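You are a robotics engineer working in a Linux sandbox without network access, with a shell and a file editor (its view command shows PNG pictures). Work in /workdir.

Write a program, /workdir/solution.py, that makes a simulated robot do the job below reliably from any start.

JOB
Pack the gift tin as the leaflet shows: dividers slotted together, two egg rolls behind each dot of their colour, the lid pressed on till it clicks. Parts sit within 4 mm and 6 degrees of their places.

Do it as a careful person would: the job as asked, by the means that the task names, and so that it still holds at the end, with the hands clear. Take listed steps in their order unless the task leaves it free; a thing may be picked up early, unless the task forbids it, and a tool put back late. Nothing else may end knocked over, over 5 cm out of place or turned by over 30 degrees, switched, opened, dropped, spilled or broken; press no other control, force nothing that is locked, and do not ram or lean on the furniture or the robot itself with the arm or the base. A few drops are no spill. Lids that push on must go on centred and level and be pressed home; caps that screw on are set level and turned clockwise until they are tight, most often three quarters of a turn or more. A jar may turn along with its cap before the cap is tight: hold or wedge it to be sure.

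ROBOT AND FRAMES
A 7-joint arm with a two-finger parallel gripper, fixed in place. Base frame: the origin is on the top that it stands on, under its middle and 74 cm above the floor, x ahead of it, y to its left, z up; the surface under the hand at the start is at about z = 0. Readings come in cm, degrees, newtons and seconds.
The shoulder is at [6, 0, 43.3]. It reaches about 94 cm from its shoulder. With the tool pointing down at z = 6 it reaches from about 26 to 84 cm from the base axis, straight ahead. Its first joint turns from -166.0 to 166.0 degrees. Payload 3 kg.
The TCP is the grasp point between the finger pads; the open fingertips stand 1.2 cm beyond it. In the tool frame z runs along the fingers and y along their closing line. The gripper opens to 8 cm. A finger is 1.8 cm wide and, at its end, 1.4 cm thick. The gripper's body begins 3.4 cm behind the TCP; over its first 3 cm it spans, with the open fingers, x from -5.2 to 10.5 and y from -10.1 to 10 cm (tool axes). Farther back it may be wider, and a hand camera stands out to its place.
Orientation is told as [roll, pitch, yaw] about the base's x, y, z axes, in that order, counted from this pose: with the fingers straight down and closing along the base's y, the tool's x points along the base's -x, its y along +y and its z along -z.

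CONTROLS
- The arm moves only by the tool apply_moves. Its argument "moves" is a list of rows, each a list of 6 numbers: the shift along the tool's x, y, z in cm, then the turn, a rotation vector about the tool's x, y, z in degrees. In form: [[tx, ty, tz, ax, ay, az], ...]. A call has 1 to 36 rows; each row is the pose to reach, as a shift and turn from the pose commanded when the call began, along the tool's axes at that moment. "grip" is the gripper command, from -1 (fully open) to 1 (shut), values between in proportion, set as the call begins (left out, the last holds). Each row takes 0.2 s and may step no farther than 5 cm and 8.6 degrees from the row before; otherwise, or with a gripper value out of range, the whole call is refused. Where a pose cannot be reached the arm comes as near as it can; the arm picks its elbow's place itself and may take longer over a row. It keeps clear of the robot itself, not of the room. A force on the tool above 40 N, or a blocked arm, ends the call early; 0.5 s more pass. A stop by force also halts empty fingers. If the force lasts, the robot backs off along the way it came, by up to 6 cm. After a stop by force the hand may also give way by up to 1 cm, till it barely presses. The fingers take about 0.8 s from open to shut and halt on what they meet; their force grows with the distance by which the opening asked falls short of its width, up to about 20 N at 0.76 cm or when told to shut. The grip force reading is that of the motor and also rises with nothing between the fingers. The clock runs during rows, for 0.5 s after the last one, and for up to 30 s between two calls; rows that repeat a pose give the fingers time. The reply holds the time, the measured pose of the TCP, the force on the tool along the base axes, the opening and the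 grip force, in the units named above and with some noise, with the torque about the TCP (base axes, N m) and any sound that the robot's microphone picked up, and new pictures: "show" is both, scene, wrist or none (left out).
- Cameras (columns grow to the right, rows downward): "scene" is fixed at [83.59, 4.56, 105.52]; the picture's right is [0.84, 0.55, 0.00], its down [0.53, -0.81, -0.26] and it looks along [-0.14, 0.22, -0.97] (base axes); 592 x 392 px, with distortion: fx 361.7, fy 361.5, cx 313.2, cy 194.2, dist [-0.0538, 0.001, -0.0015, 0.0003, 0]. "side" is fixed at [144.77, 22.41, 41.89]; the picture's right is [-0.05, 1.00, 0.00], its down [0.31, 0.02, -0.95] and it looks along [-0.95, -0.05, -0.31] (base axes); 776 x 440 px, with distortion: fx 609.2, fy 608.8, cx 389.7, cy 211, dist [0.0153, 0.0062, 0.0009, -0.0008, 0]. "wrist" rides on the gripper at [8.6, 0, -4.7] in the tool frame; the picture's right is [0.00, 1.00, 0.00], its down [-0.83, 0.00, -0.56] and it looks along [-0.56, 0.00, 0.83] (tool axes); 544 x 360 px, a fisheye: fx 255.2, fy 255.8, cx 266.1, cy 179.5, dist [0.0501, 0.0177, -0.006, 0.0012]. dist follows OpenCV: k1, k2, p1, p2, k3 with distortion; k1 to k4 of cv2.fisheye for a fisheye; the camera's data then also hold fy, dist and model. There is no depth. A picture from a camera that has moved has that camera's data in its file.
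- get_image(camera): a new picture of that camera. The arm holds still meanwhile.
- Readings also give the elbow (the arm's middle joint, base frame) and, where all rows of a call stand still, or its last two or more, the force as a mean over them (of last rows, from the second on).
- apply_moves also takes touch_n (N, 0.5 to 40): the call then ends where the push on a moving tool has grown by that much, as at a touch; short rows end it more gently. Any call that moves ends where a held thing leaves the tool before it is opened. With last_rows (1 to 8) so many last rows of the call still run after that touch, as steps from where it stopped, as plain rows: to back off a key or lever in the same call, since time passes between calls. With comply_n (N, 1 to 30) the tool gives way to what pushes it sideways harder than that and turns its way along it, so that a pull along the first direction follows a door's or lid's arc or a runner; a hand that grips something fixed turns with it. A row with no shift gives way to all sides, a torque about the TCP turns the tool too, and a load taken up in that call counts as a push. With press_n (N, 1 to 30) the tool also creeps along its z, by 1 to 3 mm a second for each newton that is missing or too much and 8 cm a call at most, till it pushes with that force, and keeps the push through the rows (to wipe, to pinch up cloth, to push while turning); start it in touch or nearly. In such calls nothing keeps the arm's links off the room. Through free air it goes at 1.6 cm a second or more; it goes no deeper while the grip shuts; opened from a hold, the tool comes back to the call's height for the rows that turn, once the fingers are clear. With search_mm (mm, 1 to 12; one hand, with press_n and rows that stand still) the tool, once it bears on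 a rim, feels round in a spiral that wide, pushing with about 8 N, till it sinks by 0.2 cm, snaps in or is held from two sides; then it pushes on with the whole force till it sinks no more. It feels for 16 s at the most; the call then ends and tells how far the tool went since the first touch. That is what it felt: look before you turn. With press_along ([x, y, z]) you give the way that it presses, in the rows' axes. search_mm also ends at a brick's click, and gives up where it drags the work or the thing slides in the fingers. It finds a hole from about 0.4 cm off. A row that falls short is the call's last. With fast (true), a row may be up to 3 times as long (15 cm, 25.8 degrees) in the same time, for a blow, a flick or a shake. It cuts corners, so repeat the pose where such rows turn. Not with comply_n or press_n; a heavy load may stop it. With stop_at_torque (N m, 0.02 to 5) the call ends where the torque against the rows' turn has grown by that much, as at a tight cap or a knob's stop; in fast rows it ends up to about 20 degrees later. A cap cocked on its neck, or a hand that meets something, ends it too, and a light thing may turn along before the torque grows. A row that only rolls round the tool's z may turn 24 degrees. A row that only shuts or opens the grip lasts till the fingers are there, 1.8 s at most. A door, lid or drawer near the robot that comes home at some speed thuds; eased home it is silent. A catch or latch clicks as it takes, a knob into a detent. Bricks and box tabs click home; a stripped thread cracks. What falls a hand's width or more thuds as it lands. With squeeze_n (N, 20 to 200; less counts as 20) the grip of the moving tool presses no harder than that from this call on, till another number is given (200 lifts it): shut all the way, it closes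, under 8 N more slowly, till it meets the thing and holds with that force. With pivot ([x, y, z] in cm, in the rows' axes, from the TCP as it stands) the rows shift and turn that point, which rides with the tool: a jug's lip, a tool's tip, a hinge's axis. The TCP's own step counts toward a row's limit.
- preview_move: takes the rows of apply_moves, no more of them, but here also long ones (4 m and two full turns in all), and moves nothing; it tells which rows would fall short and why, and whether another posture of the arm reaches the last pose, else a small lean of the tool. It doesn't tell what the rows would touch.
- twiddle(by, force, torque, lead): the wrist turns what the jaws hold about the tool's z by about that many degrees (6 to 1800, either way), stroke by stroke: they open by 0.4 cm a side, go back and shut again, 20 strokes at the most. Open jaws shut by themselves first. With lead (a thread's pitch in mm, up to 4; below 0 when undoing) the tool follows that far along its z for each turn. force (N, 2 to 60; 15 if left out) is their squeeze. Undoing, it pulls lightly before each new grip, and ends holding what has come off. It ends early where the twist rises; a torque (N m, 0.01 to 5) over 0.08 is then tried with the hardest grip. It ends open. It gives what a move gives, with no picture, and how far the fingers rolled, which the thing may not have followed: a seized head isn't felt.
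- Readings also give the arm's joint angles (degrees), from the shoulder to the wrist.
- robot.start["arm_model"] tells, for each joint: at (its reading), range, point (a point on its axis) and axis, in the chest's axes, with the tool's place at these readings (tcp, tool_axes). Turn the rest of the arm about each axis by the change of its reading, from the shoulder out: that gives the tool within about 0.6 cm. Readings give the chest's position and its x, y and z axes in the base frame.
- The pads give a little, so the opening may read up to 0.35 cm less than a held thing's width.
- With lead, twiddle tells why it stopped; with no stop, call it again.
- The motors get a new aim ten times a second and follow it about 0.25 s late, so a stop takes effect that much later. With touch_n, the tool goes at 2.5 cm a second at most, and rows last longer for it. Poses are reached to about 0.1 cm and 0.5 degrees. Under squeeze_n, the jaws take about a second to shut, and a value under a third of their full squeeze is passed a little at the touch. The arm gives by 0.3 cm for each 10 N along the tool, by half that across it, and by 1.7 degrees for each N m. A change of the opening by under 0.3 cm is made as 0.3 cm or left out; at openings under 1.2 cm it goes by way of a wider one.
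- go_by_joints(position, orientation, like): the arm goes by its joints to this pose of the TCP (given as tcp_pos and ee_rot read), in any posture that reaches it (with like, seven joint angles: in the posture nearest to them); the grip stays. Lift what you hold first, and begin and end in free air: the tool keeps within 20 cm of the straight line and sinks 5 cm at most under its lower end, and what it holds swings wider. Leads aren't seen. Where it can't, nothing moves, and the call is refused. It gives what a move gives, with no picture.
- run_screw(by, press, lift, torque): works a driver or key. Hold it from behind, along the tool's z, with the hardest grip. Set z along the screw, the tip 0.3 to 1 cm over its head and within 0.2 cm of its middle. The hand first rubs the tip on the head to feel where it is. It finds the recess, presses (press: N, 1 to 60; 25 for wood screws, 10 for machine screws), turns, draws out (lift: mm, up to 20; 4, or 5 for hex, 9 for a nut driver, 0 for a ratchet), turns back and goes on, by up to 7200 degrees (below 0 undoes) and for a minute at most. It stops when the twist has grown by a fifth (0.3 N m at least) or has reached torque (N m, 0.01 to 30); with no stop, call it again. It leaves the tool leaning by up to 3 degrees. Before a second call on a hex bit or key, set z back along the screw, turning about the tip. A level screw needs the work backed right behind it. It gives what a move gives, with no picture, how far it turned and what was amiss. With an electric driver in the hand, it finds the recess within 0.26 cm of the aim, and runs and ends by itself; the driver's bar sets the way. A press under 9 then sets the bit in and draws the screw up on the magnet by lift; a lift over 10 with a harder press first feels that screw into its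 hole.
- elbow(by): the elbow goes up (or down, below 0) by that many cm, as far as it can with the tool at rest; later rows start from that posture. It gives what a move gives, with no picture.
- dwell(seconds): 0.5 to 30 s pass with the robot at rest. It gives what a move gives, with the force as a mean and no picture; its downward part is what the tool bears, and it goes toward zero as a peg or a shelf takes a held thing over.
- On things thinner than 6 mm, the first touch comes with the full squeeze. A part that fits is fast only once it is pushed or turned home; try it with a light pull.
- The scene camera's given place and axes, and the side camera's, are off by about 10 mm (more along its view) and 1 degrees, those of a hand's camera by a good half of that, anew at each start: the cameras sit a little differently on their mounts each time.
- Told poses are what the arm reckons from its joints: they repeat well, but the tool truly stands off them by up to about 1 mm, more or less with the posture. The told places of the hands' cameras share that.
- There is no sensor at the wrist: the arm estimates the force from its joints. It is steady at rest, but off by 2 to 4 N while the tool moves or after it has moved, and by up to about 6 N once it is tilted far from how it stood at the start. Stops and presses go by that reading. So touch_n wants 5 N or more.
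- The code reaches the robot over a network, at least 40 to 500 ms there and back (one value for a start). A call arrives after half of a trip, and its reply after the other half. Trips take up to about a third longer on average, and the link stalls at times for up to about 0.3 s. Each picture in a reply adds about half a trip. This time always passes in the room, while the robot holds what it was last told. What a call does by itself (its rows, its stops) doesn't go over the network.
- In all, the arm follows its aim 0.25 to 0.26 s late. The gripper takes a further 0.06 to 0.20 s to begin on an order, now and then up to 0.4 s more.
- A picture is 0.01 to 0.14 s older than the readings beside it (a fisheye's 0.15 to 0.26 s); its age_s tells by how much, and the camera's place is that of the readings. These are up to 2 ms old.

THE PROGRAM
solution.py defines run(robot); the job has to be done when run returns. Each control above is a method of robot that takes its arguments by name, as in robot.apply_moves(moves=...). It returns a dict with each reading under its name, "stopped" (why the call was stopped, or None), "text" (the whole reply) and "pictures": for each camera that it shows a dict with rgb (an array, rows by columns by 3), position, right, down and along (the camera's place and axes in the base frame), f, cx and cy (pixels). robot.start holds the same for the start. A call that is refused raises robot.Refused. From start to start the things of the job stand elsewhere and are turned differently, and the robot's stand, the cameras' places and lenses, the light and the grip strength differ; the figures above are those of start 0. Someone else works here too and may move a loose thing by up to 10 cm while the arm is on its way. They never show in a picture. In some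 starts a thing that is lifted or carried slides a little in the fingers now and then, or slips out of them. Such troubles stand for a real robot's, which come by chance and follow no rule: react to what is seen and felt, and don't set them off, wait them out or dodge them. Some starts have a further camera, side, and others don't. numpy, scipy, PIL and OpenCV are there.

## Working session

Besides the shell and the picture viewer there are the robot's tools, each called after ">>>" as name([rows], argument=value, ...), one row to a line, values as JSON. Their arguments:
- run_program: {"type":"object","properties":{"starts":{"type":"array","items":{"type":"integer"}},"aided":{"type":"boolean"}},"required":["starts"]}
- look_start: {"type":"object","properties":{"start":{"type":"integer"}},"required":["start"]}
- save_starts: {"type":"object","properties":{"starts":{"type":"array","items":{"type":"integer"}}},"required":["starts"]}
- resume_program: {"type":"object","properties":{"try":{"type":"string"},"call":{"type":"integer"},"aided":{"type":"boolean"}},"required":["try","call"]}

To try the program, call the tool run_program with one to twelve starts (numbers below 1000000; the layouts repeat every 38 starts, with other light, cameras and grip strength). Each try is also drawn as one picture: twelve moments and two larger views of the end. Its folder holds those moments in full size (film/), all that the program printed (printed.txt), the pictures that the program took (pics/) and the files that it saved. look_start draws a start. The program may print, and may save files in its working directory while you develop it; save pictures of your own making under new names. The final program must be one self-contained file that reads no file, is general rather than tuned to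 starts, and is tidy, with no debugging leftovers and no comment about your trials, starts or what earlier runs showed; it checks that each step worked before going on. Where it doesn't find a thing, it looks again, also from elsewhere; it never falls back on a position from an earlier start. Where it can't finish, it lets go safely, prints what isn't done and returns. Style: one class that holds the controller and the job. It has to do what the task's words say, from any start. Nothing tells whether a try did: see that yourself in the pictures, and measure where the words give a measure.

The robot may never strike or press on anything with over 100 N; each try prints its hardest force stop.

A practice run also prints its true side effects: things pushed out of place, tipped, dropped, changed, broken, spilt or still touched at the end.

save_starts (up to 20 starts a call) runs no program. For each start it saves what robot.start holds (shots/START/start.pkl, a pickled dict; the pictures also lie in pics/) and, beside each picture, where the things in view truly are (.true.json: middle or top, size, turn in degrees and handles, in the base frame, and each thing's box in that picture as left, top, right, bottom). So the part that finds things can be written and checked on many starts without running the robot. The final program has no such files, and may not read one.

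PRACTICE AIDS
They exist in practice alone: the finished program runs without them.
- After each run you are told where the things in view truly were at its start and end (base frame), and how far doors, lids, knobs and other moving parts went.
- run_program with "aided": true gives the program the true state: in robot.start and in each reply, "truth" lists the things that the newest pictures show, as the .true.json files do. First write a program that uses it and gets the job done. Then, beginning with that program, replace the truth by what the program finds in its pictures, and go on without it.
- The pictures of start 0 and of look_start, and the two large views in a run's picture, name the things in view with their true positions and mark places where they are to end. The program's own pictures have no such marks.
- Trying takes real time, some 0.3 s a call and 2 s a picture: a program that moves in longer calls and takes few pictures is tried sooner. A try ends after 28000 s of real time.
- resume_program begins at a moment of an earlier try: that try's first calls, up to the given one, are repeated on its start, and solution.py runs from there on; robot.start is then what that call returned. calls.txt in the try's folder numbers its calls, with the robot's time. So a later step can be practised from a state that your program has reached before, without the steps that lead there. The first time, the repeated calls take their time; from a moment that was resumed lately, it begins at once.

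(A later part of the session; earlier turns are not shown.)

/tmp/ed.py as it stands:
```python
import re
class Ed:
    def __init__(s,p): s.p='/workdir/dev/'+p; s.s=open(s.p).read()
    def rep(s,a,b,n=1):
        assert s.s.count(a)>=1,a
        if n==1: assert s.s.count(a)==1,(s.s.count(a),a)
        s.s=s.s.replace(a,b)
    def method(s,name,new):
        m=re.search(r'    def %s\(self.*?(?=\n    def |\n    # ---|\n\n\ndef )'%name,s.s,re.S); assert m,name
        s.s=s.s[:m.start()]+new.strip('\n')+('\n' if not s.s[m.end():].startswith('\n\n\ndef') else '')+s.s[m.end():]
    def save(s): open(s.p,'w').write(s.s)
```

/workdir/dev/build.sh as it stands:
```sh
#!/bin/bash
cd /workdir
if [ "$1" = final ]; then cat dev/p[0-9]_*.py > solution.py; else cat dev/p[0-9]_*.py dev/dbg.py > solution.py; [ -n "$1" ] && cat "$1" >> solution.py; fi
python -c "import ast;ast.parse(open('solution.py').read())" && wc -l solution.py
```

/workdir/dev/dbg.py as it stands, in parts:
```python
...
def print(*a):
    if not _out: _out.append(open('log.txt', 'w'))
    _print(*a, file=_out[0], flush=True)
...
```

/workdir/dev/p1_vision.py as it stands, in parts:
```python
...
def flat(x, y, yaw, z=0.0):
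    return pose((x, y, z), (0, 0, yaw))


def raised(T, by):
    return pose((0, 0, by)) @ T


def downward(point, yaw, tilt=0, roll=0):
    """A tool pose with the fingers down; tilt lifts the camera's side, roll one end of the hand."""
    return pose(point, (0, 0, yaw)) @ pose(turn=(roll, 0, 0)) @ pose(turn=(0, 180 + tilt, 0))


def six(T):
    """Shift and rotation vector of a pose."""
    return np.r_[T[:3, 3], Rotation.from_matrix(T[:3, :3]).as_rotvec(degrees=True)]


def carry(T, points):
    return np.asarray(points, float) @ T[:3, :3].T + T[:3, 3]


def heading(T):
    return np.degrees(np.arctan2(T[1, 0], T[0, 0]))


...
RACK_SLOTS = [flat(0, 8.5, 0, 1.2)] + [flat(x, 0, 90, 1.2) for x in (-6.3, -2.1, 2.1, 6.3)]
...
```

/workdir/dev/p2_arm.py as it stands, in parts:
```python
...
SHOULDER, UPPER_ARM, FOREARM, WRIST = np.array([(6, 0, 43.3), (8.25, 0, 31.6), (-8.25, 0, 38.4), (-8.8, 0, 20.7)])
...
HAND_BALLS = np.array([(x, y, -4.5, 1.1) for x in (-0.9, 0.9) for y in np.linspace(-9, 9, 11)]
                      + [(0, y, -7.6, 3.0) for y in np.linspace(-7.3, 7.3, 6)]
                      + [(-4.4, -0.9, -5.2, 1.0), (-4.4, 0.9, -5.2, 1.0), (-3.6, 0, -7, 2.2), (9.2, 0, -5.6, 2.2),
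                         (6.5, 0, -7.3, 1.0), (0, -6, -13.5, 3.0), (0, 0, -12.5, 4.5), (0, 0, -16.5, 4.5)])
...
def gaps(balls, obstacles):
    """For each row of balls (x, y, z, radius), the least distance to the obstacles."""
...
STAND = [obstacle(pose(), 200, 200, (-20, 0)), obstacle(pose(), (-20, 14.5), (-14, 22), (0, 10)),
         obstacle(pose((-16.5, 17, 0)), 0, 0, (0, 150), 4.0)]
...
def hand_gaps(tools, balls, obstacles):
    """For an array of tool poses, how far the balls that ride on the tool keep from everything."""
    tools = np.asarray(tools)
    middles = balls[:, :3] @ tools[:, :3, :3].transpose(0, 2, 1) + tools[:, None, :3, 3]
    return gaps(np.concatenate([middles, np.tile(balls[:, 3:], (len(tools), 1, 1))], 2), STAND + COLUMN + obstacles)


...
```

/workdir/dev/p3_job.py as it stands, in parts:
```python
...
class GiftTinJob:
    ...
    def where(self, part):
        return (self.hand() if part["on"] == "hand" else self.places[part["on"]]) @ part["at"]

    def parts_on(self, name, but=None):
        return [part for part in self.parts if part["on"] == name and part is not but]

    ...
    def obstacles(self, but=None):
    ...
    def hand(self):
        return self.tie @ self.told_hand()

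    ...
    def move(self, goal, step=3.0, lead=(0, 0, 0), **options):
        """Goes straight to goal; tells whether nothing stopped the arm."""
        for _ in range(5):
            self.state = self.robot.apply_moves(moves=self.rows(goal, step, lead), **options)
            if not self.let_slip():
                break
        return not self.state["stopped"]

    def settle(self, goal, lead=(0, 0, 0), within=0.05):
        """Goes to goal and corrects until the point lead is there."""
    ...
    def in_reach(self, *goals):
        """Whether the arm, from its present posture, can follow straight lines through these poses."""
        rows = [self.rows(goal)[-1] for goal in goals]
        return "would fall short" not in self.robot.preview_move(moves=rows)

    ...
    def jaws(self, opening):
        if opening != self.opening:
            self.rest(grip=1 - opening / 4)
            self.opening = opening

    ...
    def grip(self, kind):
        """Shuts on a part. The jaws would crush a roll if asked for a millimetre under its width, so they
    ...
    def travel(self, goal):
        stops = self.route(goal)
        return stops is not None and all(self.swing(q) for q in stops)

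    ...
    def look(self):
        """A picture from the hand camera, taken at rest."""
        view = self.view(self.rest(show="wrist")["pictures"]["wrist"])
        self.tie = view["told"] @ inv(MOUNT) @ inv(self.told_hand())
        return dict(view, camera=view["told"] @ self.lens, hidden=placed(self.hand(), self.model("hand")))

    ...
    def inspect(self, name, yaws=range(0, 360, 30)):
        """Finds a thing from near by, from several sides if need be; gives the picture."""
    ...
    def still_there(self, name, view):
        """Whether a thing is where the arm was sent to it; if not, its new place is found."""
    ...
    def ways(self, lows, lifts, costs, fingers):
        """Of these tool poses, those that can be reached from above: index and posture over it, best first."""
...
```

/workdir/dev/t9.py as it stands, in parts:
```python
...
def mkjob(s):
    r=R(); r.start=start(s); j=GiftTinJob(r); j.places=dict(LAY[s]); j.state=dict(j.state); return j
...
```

View /workdir/v/h.png

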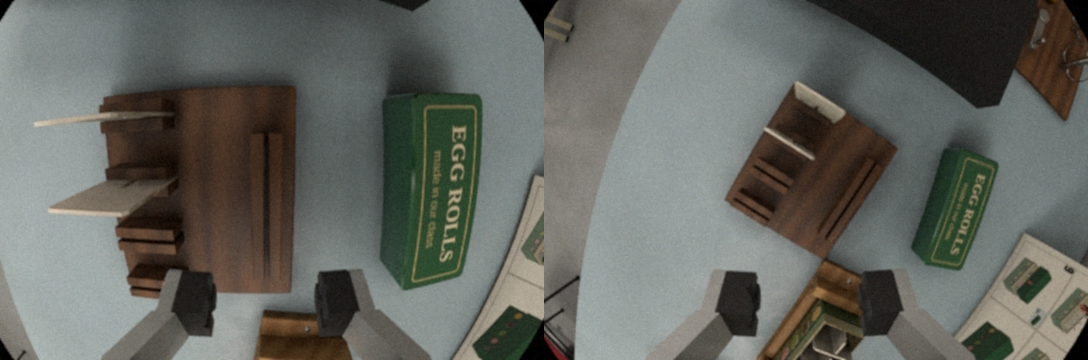

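```bash
cd /workdir; cat > /tmp/e3.py <<'E'
from ed import Ed
e=Ed('p3_job.py')
e.method('draw_out_rack','''
    def rack_shift(self, part):
        """The slide of the rack, by under 4.3 cm and clear of all else, that eases the reach to a part most."""
        rack, others = self.places["rack"], STAND[1:] + self.obstacles(but="rack")
        outline = np.array([(x, y, 2) for x in np.linspace(-8, 8, 17) for y in np.linspace(-3.5, 10.4, 15)])

        def slide(by):
            return RACK_SLOTS[0] @ flat(*by) @ inv(RACK_SLOTS[0])

        def remoteness(by):
            line = carry(rack @ slide(by) @ part["at"], [(-15, 0, 0), (0, 0, 0), (15, 0, 0)])
            far = norm((line - SHOULDER)[:, :2], axis=1)
            return far[1] + far.max()

        def room(by):
            return gaps(np.c_[carry(rack @ slide(by), outline), np.zeros(len(outline))], others)

        least = min(room((0, 0, 0)) - 0.1, 1.5)
        slides = [np.array(by) for by in itertools.product(np.arange(-6, 6.1, 0.5), np.arange(-4, 4.1, 0.5), range(-22, 23, 11))
                  if norm(carry(slide(by) - np.eye(4), [(0, 0, 0), (0, 3.5, 0)]), axis=1).max() < 4.3]
        return next(slide(by) for by in sorted(slides, key=remoteness, reverse=True)
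                    if all(room(by * share) > least for share in np.linspace(1, 0.15, 7)))

    def draw_out_rack(self, part):
        """Slides the rack a little by its empty holder, so that a divider close by the robot comes into reach."""
        rack, shift, others = self.places["rack"], self.rack_shift(part), self.obstacles(but="rack")
        costs, grasps = zip(*[(tilt / 15, RACK_SLOTS[0] @ downward((x, 0, 1.7), yaw, tilt))
                              for x in (-4, -2, 0, 2, 4) for yaw in (0, 180) for tilt in (0, 10, 20, 30)])
        self.jaws(3.6)
        for k, q in itertools.islice(self.ways([rack @ G for G in grasps], [9] * len(grasps), costs, None), 12):
            end = rack @ shift @ grasps[k]
            if (hand_gaps([end], HAND_BALLS, others)[0] > 1 and self.travel(q)
                    and self.in_reach(rack @ grasps[k], end, raised(end, 9))):
                break
        else:
            return
        if self.still_there("rack", self.look()):
            rack, grasp = self.places["rack"], grasps[k]
            if self.settle(raised(rack @ grasp, 3), within=0.1) and self.move(rack @ grasp, 0.5, touch_n=8):
                self.grip("rack")
                self.move(raised(rack @ shift @ grasp, 0.05), 0.4, touch_n=12)
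                self.places["rack"] = self.hand() @ inv(grasp)
                self.jaws(3.6)
            self.move(raised(self.hand(), 9))
            self.inspect("rack")
''')
e.save()
E
cd /tmp && python e3.py; cd /workdir; dev/build.sh; cd dev; cat > t11.py <<'E'
from t9 import *
for s in (29,30,8,24,21,31,12,5,34,23,2,1,9,25):
    j=mkjob(s); P=min(j.parts_on('rack')[1:],key=lambda p:norm((j.where(p)[:3,3]-SHOULDER)[:2])); t=time.time()
    a=j.where(P); M=j.rack_shift(P); j.places['rack']=j.places['rack']@M; W=j.where(P); d=(W[:3,3]-SHOULDER)[:2]
    print(s,six(M)[[0,1,5]],'r %.1f -> %.1f, angle %.0f  %.1fs'%(norm((a[:3,3]-SHOULDER)[:2]),norm(d),(heading(W)-np.degrees(np.arctan2(d[1],d[0]))+90)%180-90,time.time()-t))
E
timeout 200 python t11.py
```

```text
1320 solution.py
29 [  1.32   3.62 -22.  ] r 13.6 -> 18.7, angle 23  0.2s
30 [  0.82   3.62 -22.  ] r 14.8 -> 20.2, angle 14  0.2s
8 [  1.32   3.12 -22.  ] r 16.8 -> 22.2, angle 11  0.2s
24 [  0.32   4.12 -22.  ] r 16.8 -> 21.6, angle 21  0.2s
21 [ 4.18 -0.88 22.  ] r 17.6 -> 21.8, angle -71  0.2s
31 [  0.32   4.12 -22.  ] r 18.3 -> 24.8, angle -12  0.2s
12 [ -1.62   3.66 -11.  ] r 18.5 -> 21.0, angle 27  0.3s
5 [ 2.68 -2.88 22.  ] r 18.6 -> 22.2, angle -56  0.2s
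34 [  0.82  -0.38 -22.  ] r 19.3 -> 21.6, angle 12  0.3s
23 [ -1.68   3.62 -22.  ] r 19.8 -> 25.7, angle -19  0.2s
2 [  0.38   4.16 -11.  ] r 19.9 -> 24.3, angle 25  0.2s
1 [  1.82   3.12 -22.  ] r 20.3 -> 25.2, angle 31  0.2s
9 [  2.82   1.12 -22.  ] r 21.0 -> 25.3, angle 45  0.2s
25 [  0.32   4.12 -22.  ] r 21.3 -> 26.8, angle 13  0.2s
```

>>> run_program(starts=[30,16,5,27,11,31], aided=true)

```text
start 30: the program ran to its end; ended at 741 s after 578 calls; force stops 0; side effects: none; picture: runs/026_start30/film.png
truly, at the start (base frame, cm): long divider middle [24.5, 17.3, 5.1], turned -5.0 degrees; short divider middle [17.4, 9.4, 5.1], turned 85.0 degrees; short divider middle [21.6, 9.0, 5.1], turned 85.0 degrees; short divider middle [25.8, 8.6, 5.1], turned 85.0 degrees; short divider middle [30.0, 8.2, 5.1], turned 85.0 degrees; plain egg roll middle [75.0, 23.0, 5.1], turned -123.0 degrees; plain egg roll middle [68.2, 21.0, 5.1], turned -76.0 degrees; cocoa egg roll middle [79.8, 13.4, 5.1], turned -29.0 degrees; cocoa egg roll middle [67.3, 28.0, 5.1], turned 18.0 degrees; green tea egg roll middle [64.4, 23.5, 5.1], turned 65.0 degrees; green tea egg roll middle [78.9, 20.5, 5.1], turned 112.0 degrees; strawberry egg roll middle [72.1, 18.5, 5.1], turned 159.0 degrees; strawberry egg roll middle [82.7, 17.9, 5.1], turned -154.0 degrees; black sesame egg roll middle [71.2, 25.5, 5.1], turned -107.0 degrees; black sesame egg roll middle [75.9, 15.9, 5.1], turned -60.0 degrees; gift tin lid middle [20.3, 31.6, 2.2], turned -33.0 degrees
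truly, at the end (base frame, cm): long divider middle [48.1, 21.8, 5.4], turned -180.0 degrees; short divider middle [52.1, 21.8, 5.4], turned 90.0 degrees; short divider middle [49.4, 21.8, 5.4], turned 90.0 degrees; short divider middle [46.9, 21.8, 5.4], turned 90.0 degrees; short divider middle [44.1, 21.8, 5.4], turned 90.0 degrees; plain egg roll middle [42.7, 23.1, 5.8], turned -45.0 degrees; plain egg roll middle [42.8, 20.4, 5.8], turned -103.0 degrees; cocoa egg roll middle [79.8, 13.4, 5.1], turned -29.0 degrees; cocoa egg roll middle [45.3, 23.1, 5.8], turned -24.0 degrees; green tea egg roll middle [64.4, 23.5, 5.1], turned 65.0 degrees; green tea egg roll middle [78.9, 20.5, 5.1], turned 112.0 degrees; strawberry egg roll middle [72.1, 18.5, 5.1], turned 159.0 degrees; strawberry egg roll middle [82.7, 17.9, 5.1], turned -154.0 degrees; black sesame egg roll middle [71.2, 25.5, 5.1], turned -107.0 degrees; black sesame egg roll middle [75.9, 16.0, 5.1], turned -60.0 degrees; gift tin lid middle [20.3, 31.6, 2.2], turned -33.0 degrees

start 16: the program ran to its end; ended at 647 s after 487 calls; force stops 0; side effects: none; picture: runs/026_start16/film.png
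truly, at the start (base frame, cm): long divider middle [26.0, 59.0, 5.1], turned -87.0 degrees; short divider middle [17.3, 64.9, 5.1], turned 3.0 degrees; short divider middle [17.4, 60.7, 5.1], turned 3.0 degrees; short divider middle [17.6, 56.5, 5.1], turned 3.0 degrees; short divider middle [17.8, 52.3, 5.1], turned 3.0 degrees; plain egg roll middle [33.2, 8.0, 5.1], turned 158.0 degrees; plain egg roll middle [29.9, 14.3, 5.1], turned -155.0 degrees; cocoa egg roll middle [24.7, 1.5, 5.1], turned -108.0 degrees; cocoa egg roll middle [36.7, 16.5, 5.1], turned -61.0 degrees; green tea egg roll middle [31.7, 18.6, 5.1], turned -14.0 degrees; green tea egg roll middle [31.4, 3.8, 5.1], turned 33.0 degrees; strawberry egg roll middle [28.2, 10.1, 5.1], turned 80.0 degrees; strawberry egg roll middle [29.7, -0.5, 5.1], turned 127.0 degrees; black sesame egg roll middle [34.9, 12.3, 5.1], turned 174.0 degrees; black sesame egg roll middle [26.4, 5.8, 5.1], turned -139.0 degrees; gift tin lid middle [44.5, 62.2, 2.2], turned -93.0 degrees
truly, at the end (base frame, cm): long divider middle [26.7, 37.1, 5.4], turned -90.0 degrees; short divider middle [26.7, 41.0, 5.4], turned 0.0 degrees; short divider middle [26.7, 38.4, 5.4], turned 0.0 degrees; short divider middle [26.7, 35.7, 5.4], turned 0.0 degrees; short divider middle [26.7, 33.1, 5.4], turned 0.0 degrees; plain egg roll middle [28.1, 42.3, 5.8], turned -165.0 degrees; plain egg roll middle [29.9, 14.3, 5.1], turned -155.0 degrees; cocoa egg roll middle [24.7, 1.5, 5.1], turned -108.0 degrees; cocoa egg roll middle [36.7, 16.5, 5.1], turned -61.0 degrees; green tea egg roll middle [31.7, 18.6, 5.1], turned -14.0 degrees; green tea egg roll middle [31.4, 3.8, 5.1], turned 33.0 degrees; strawberry egg roll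 middle [28.2, 10.1, 5.1], turned 80.0 degrees; strawberry egg roll middle [29.7, -0.5, 5.1], turned 127.0 degrees; black sesame egg roll middle [34.9, 12.3, 5.1], turned 174.0 degrees; black sesame egg roll middle [26.4, 5.8, 5.1], turned -139.0 degrees; gift tin lid middle [44.5, 62.2, 2.2], turned -93.0 degrees

start 5: the program ran to its end; ended at 973 s after 784 calls; force stops 0; side effects: none; picture: runs/026_start5/film.png
truly, at the start (base frame, cm): long divider middle [24.7, 18.9, 5.1], turned 25.0 degrees; short divider middle [22.7, 8.5, 5.1], turned 115.0 degrees; short divider middle [26.4, 10.3, 5.1], turned 115.0 degrees; short divider middle [30.2, 12.1, 5.1], turned 115.0 degrees; short divider middle [34.0, 13.9, 5.1], turned 115.0 degrees; plain egg roll middle [73.9, 21.2, 5.1], turned -103.0 degrees; plain egg roll middle [68.2, 17.0, 5.1], turned -56.0 degrees; cocoa egg roll middle [81.7, 13.8, 5.1], turned -9.0 degrees; cocoa egg roll middle [65.0, 23.3, 5.1], turned 38.0 degrees; green tea egg roll middle [63.7, 18.0, 5.1], turned 85.0 degrees; green tea egg roll middle [78.4, 20.1, 5.1], turned 132.0 degrees; strawberry egg roll middle [72.7, 15.9, 5.1], turned 179.0 degrees; strawberry egg roll middle [82.9, 19.1, 5.1], turned -134.0 degrees; black sesame egg roll middle [69.4, 22.2, 5.1], turned -87.0 degrees; black sesame egg roll middle [77.2, 14.9, 5.1], turned -40.0 degrees; gift tin lid middle [22.4, 39.9, 2.2], turned 6.0 degrees
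truly, at the end (base frame, cm): long divider middle [48.1, 21.8, 5.4], turned 1.0 degrees; short divider middle [52.1, 21.9, 5.4], turned -89.0 degrees; short divider middle [49.4, 21.9, 5.4], turned -90.0 degrees; short divider middle [46.8, 21.8, 5.4], turned 91.0 degrees; short divider middle [44.1, 21.8, 5.4], turned -89.0 degrees; plain egg roll middle [42.6, 23.1, 5.8], turned -136.0 degrees; plain egg roll middle [42.7, 20.5, 5.8], turned 2.0 degrees; cocoa egg roll middle [45.5, 20.6, 5.8], turned -25.0 degrees; cocoa egg roll middle [45.4, 23.1, 5.8], turned 82.0 degrees; green tea egg roll middle [48.1, 20.5, 5.8], turned 113.0 degrees; green tea egg roll middle [48.0, 23.1, 5.8], turned -154.0 degrees; strawberry egg roll middle [50.7, 20.5, 5.8], turned -135.0 degrees; strawberry egg roll middle [50.7, 23.1, 5.8], turned -180.0 degrees; black sesame egg roll middle [53.2, 23.1, 5.8], turned -59.0 degrees; black sesame egg roll middle [77.2, 14.9, 5.1], turned -40.0 degrees; gift tin lid middle [22.4, 39.9, 2.2], turned 6.0 degrees

start 27: the program ran to its end; ended at 380 s after 243 calls; force stops 0; side effects: none; picture: runs/026_start27/film.png
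truly, at the start (base frame, cm): long divider middle [44.3, 11.3, 5.1], turned -132.0 degrees; short divider middle [42.1, 21.7, 5.1], turned -42.0 degrees; short divider middle [39.3, 18.5, 5.1], turned -42.0 degrees; short divider middle [36.5, 15.4, 5.1], turned -42.0 degrees; short divider middle [33.7, 12.2, 5.1], turned -42.0 degrees; plain egg roll middle [19.6, -34.1, 5.1], turned 168.0 degrees; plain egg roll middle [15.2, -28.5, 5.1], turned -145.0 degrees; cocoa egg roll middle [12.4, -42.0, 5.1], turned -98.0 degrees; cocoa egg roll middle [21.5, -25.1, 5.1], turned -51.0 degrees; green tea egg roll middle [16.2, -24.0, 5.1], turned -4.0 degrees; green tea egg roll middle [18.7, -38.6, 5.1], turned 43.0 degrees; strawberry egg roll middle [14.3, -33.0, 5.1], turned 90.0 degrees; strawberry egg roll middle [17.7, -43.1, 5.1], turned 137.0 degrees; black sesame egg roll middle [20.5, -29.6, 5.1], turned -176.0 degrees; black sesame egg roll middle [13.4, -37.5, 5.1], turned -129.0 degrees; gift tin lid middle [51.0, 4.0, 2.2], turned -112.0 degrees
truly, at the end (base frame, cm): long divider middle [31.0, -6.8, 5.4], turned 45.0 degrees; short divider middle [33.7, -4.1, 5.4], turned -44.0 degrees; short divider middle [31.9, -6.0, 5.4], turned -46.0 degrees; short divider middle [30.0, -7.8, 5.4], turned 134.0 degrees; short divider middle [27.1, 18.2, 2.4], turned 82.0 degrees; plain egg roll middle [19.6, -34.1, 5.1], turned 168.0 degrees; plain egg roll middle [15.2, -28.5, 5.1], turned -145.0 degrees; cocoa egg roll middle [12.4, -42.0, 5.1], turned -98.0 degrees; cocoa egg roll middle [21.5, -25.1, 5.1], turned -51.0 degrees; green tea egg roll middle [16.2, -24.0, 5.1], turned -4.0 degrees; green tea egg roll middle [18.7, -38.6, 5.1], turned 43.0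 degrees; strawberry egg roll middle [14.3, -33.0, 5.1], turned 90.0 degrees; strawberry egg roll middle [17.7, -43.1, 5.1], turned 137.0 degrees; black sesame egg roll middle [20.5, -29.6, 5.1], turned -176.0 degrees; black sesame egg roll middle [13.4, -37.5, 5.1], turned -129.0 degrees; gift tin lid middle [51.0, 4.0, 2.2], turned -112.0 degrees

start 11: the program ran to its end; ended at 813 s after 553 calls; force stops 0; side effects: none; picture: runs/026_start11/film.png
truly, at the start (base frame, cm): long divider middle [29.9, 59.8, 5.1], turned -116.0 degrees; short divider middle [25.1, 69.3, 5.1], turned -26.0 degrees; short divider middle [23.2, 65.5, 5.1], turned -26.0 degrees; short divider middle [21.3, 61.7, 5.1], turned -26.0 degrees; short divider middle [19.5, 58.0, 5.1], turned -26.0 degrees; plain egg roll middle [34.2, 5.4, 5.1], turned 152.0 degrees; plain egg roll middle [31.6, 12.0, 5.1], turned -161.0 degrees; cocoa egg roll middle [25.2, -0.2, 5.1], turned -114.0 degrees; cocoa egg roll middle [38.5, 13.6, 5.1], turned -67.0 degrees; green tea egg roll middle [33.7, 16.1, 5.1], turned -20.0 degrees; green tea egg roll middle [32.1, 1.3, 5.1], turned 27.0 degrees; strawberry egg roll middle [29.4, 7.9, 5.1], turned 74.0 degrees; strawberry egg roll middle [29.9, -2.7, 5.1], turned 121.0 degrees; black sesame egg roll middle [36.4, 9.5, 5.1], turned 168.0 degrees; black sesame egg roll middle [27.3, 3.9, 5.1], turned -145.0 degrees; gift tin lid middle [41.1, 58.9, 2.2], turned -87.0 degrees
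truly, at the end (base frame, cm): long divider middle [26.7, 37.0, 5.4], turned -90.0 degrees; short divider middle [26.8, 40.9, 5.4], turned 0.0 degrees; short divider middle [26.7, 38.4, 5.4], turned 1.0 degrees; short divider middle [26.7, 35.7, 5.4], turned 0.0 degrees; short divider middle [26.7, 33.0, 5.4], turned 0.0 degrees; plain egg roll middle [28.1, 42.2, 5.8], turned 180.0 degrees; plain egg roll middle [25.4, 42.3, 5.8], turned -118.0 degrees; cocoa egg roll middle [25.4, 39.7, 5.8], turned -56.0 degrees; cocoa egg roll middle [28.1, 39.6, 5.8], turned -39.0 degrees; green tea egg roll middle [25.4, 37.0, 5.8], turned 8.0 degrees; green tea egg roll middle [28.1, 37.0, 5.8], turned 70.0 degrees; strawberry egg roll middle [25.5, 34.4, 5.8], turned 87.0 degrees; strawberry egg roll middle [28.1, 34.4, 5.8], turned 179.0 degrees; black sesame egg roll middle [28.0, 31.7, 5.8], turned -149.0 degrees; black sesame egg roll middle [25.5, 31.8, 5.8], turned -103.0 degrees; gift tin lid middle [41.0, 58.9, 2.2], turned -87.0 degrees

start 31: the program ran to its end; ended at 612 s after 470 calls; force stops 0; side effects: none; picture: runs/026_start31/film.png
truly, at the start (base frame, cm): long divider middle [27.8, 17.9, 5.1], turned -30.0 degrees; short divider middle [18.1, 13.6, 5.1], turned 60.0 degrees; short divider middle [21.8, 11.5, 5.1], turned 60.0 degrees; short divider middle [25.5, 9.5, 5.1], turned 60.0 degrees; short divider middle [29.1, 7.4, 5.1], turned 60.0 degrees; plain egg roll middle [79.3, 22.4, 5.1], turned -103.0 degrees; plain egg roll middle [73.7, 18.2, 5.1], turned -56.0 degrees; cocoa egg roll middle [87.1, 15.1, 5.1], turned -9.0 degrees; cocoa egg roll middle [70.4, 24.4, 5.1], turned 38.0 degrees; green tea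 egg roll middle [69.2, 19.2, 5.1], turned 85.0 degrees; green tea egg roll middle [83.8, 21.4, 5.1], turned 132.0 degrees; strawberry egg roll middle [78.2, 17.1, 5.1], turned 179.0 degrees; strawberry egg roll middle [88.3, 20.4, 5.1], turned -134.0 degrees; black sesame egg roll middle [74.9, 23.4, 5.1], turned -87.0 degrees; black sesame egg roll middle [82.6, 16.1, 5.1], turned -40.0 degrees; gift tin lid middle [22.3, 36.5, 2.2], turned 16.0 degrees
truly, at the end (base frame, cm): long divider middle [48.0, 21.8, 5.4], turned 0.0 degrees; short divider middle [52.0, 21.8, 5.4], turned 90.0 degrees; short divider middle [49.4, 21.9, 5.4], turned -92.0 degrees; short divider middle [46.7, 21.9, 5.4], turned 89.0 degrees; short divider middle [44.1, 21.9, 5.4], turned 90.0 degrees; plain egg roll middle [79.3, 22.4, 5.1], turned -103.0 degrees; plain egg roll middle [73.7, 18.2, 5.1], turned -56.0 degrees; cocoa egg roll middle [87.1, 15.1, 5.1], turned -9.0 degrees; cocoa egg roll middle [70.4, 24.4, 5.1], turned 38.0 degrees; green tea egg roll middle [69.2, 19.2, 5.1], turned 85.0 degrees; green tea egg roll middle [83.8, 21.4, 5.1], turned 132.0 degrees; strawberry egg roll middle [78.2, 17.1, 5.1], turned 179.0 degrees; strawberry egg roll middle [88.3, 20.4, 5.1], turned -134.0 degrees; black sesame egg roll middle [74.8, 23.4, 5.1], turned -87.0 degrees; black sesame egg roll middle [82.6, 16.1, 5.1], turned -40.0 degrees; gift tin lid middle [22.3, 36.5, 2.2], turned 16.0 degrees
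```

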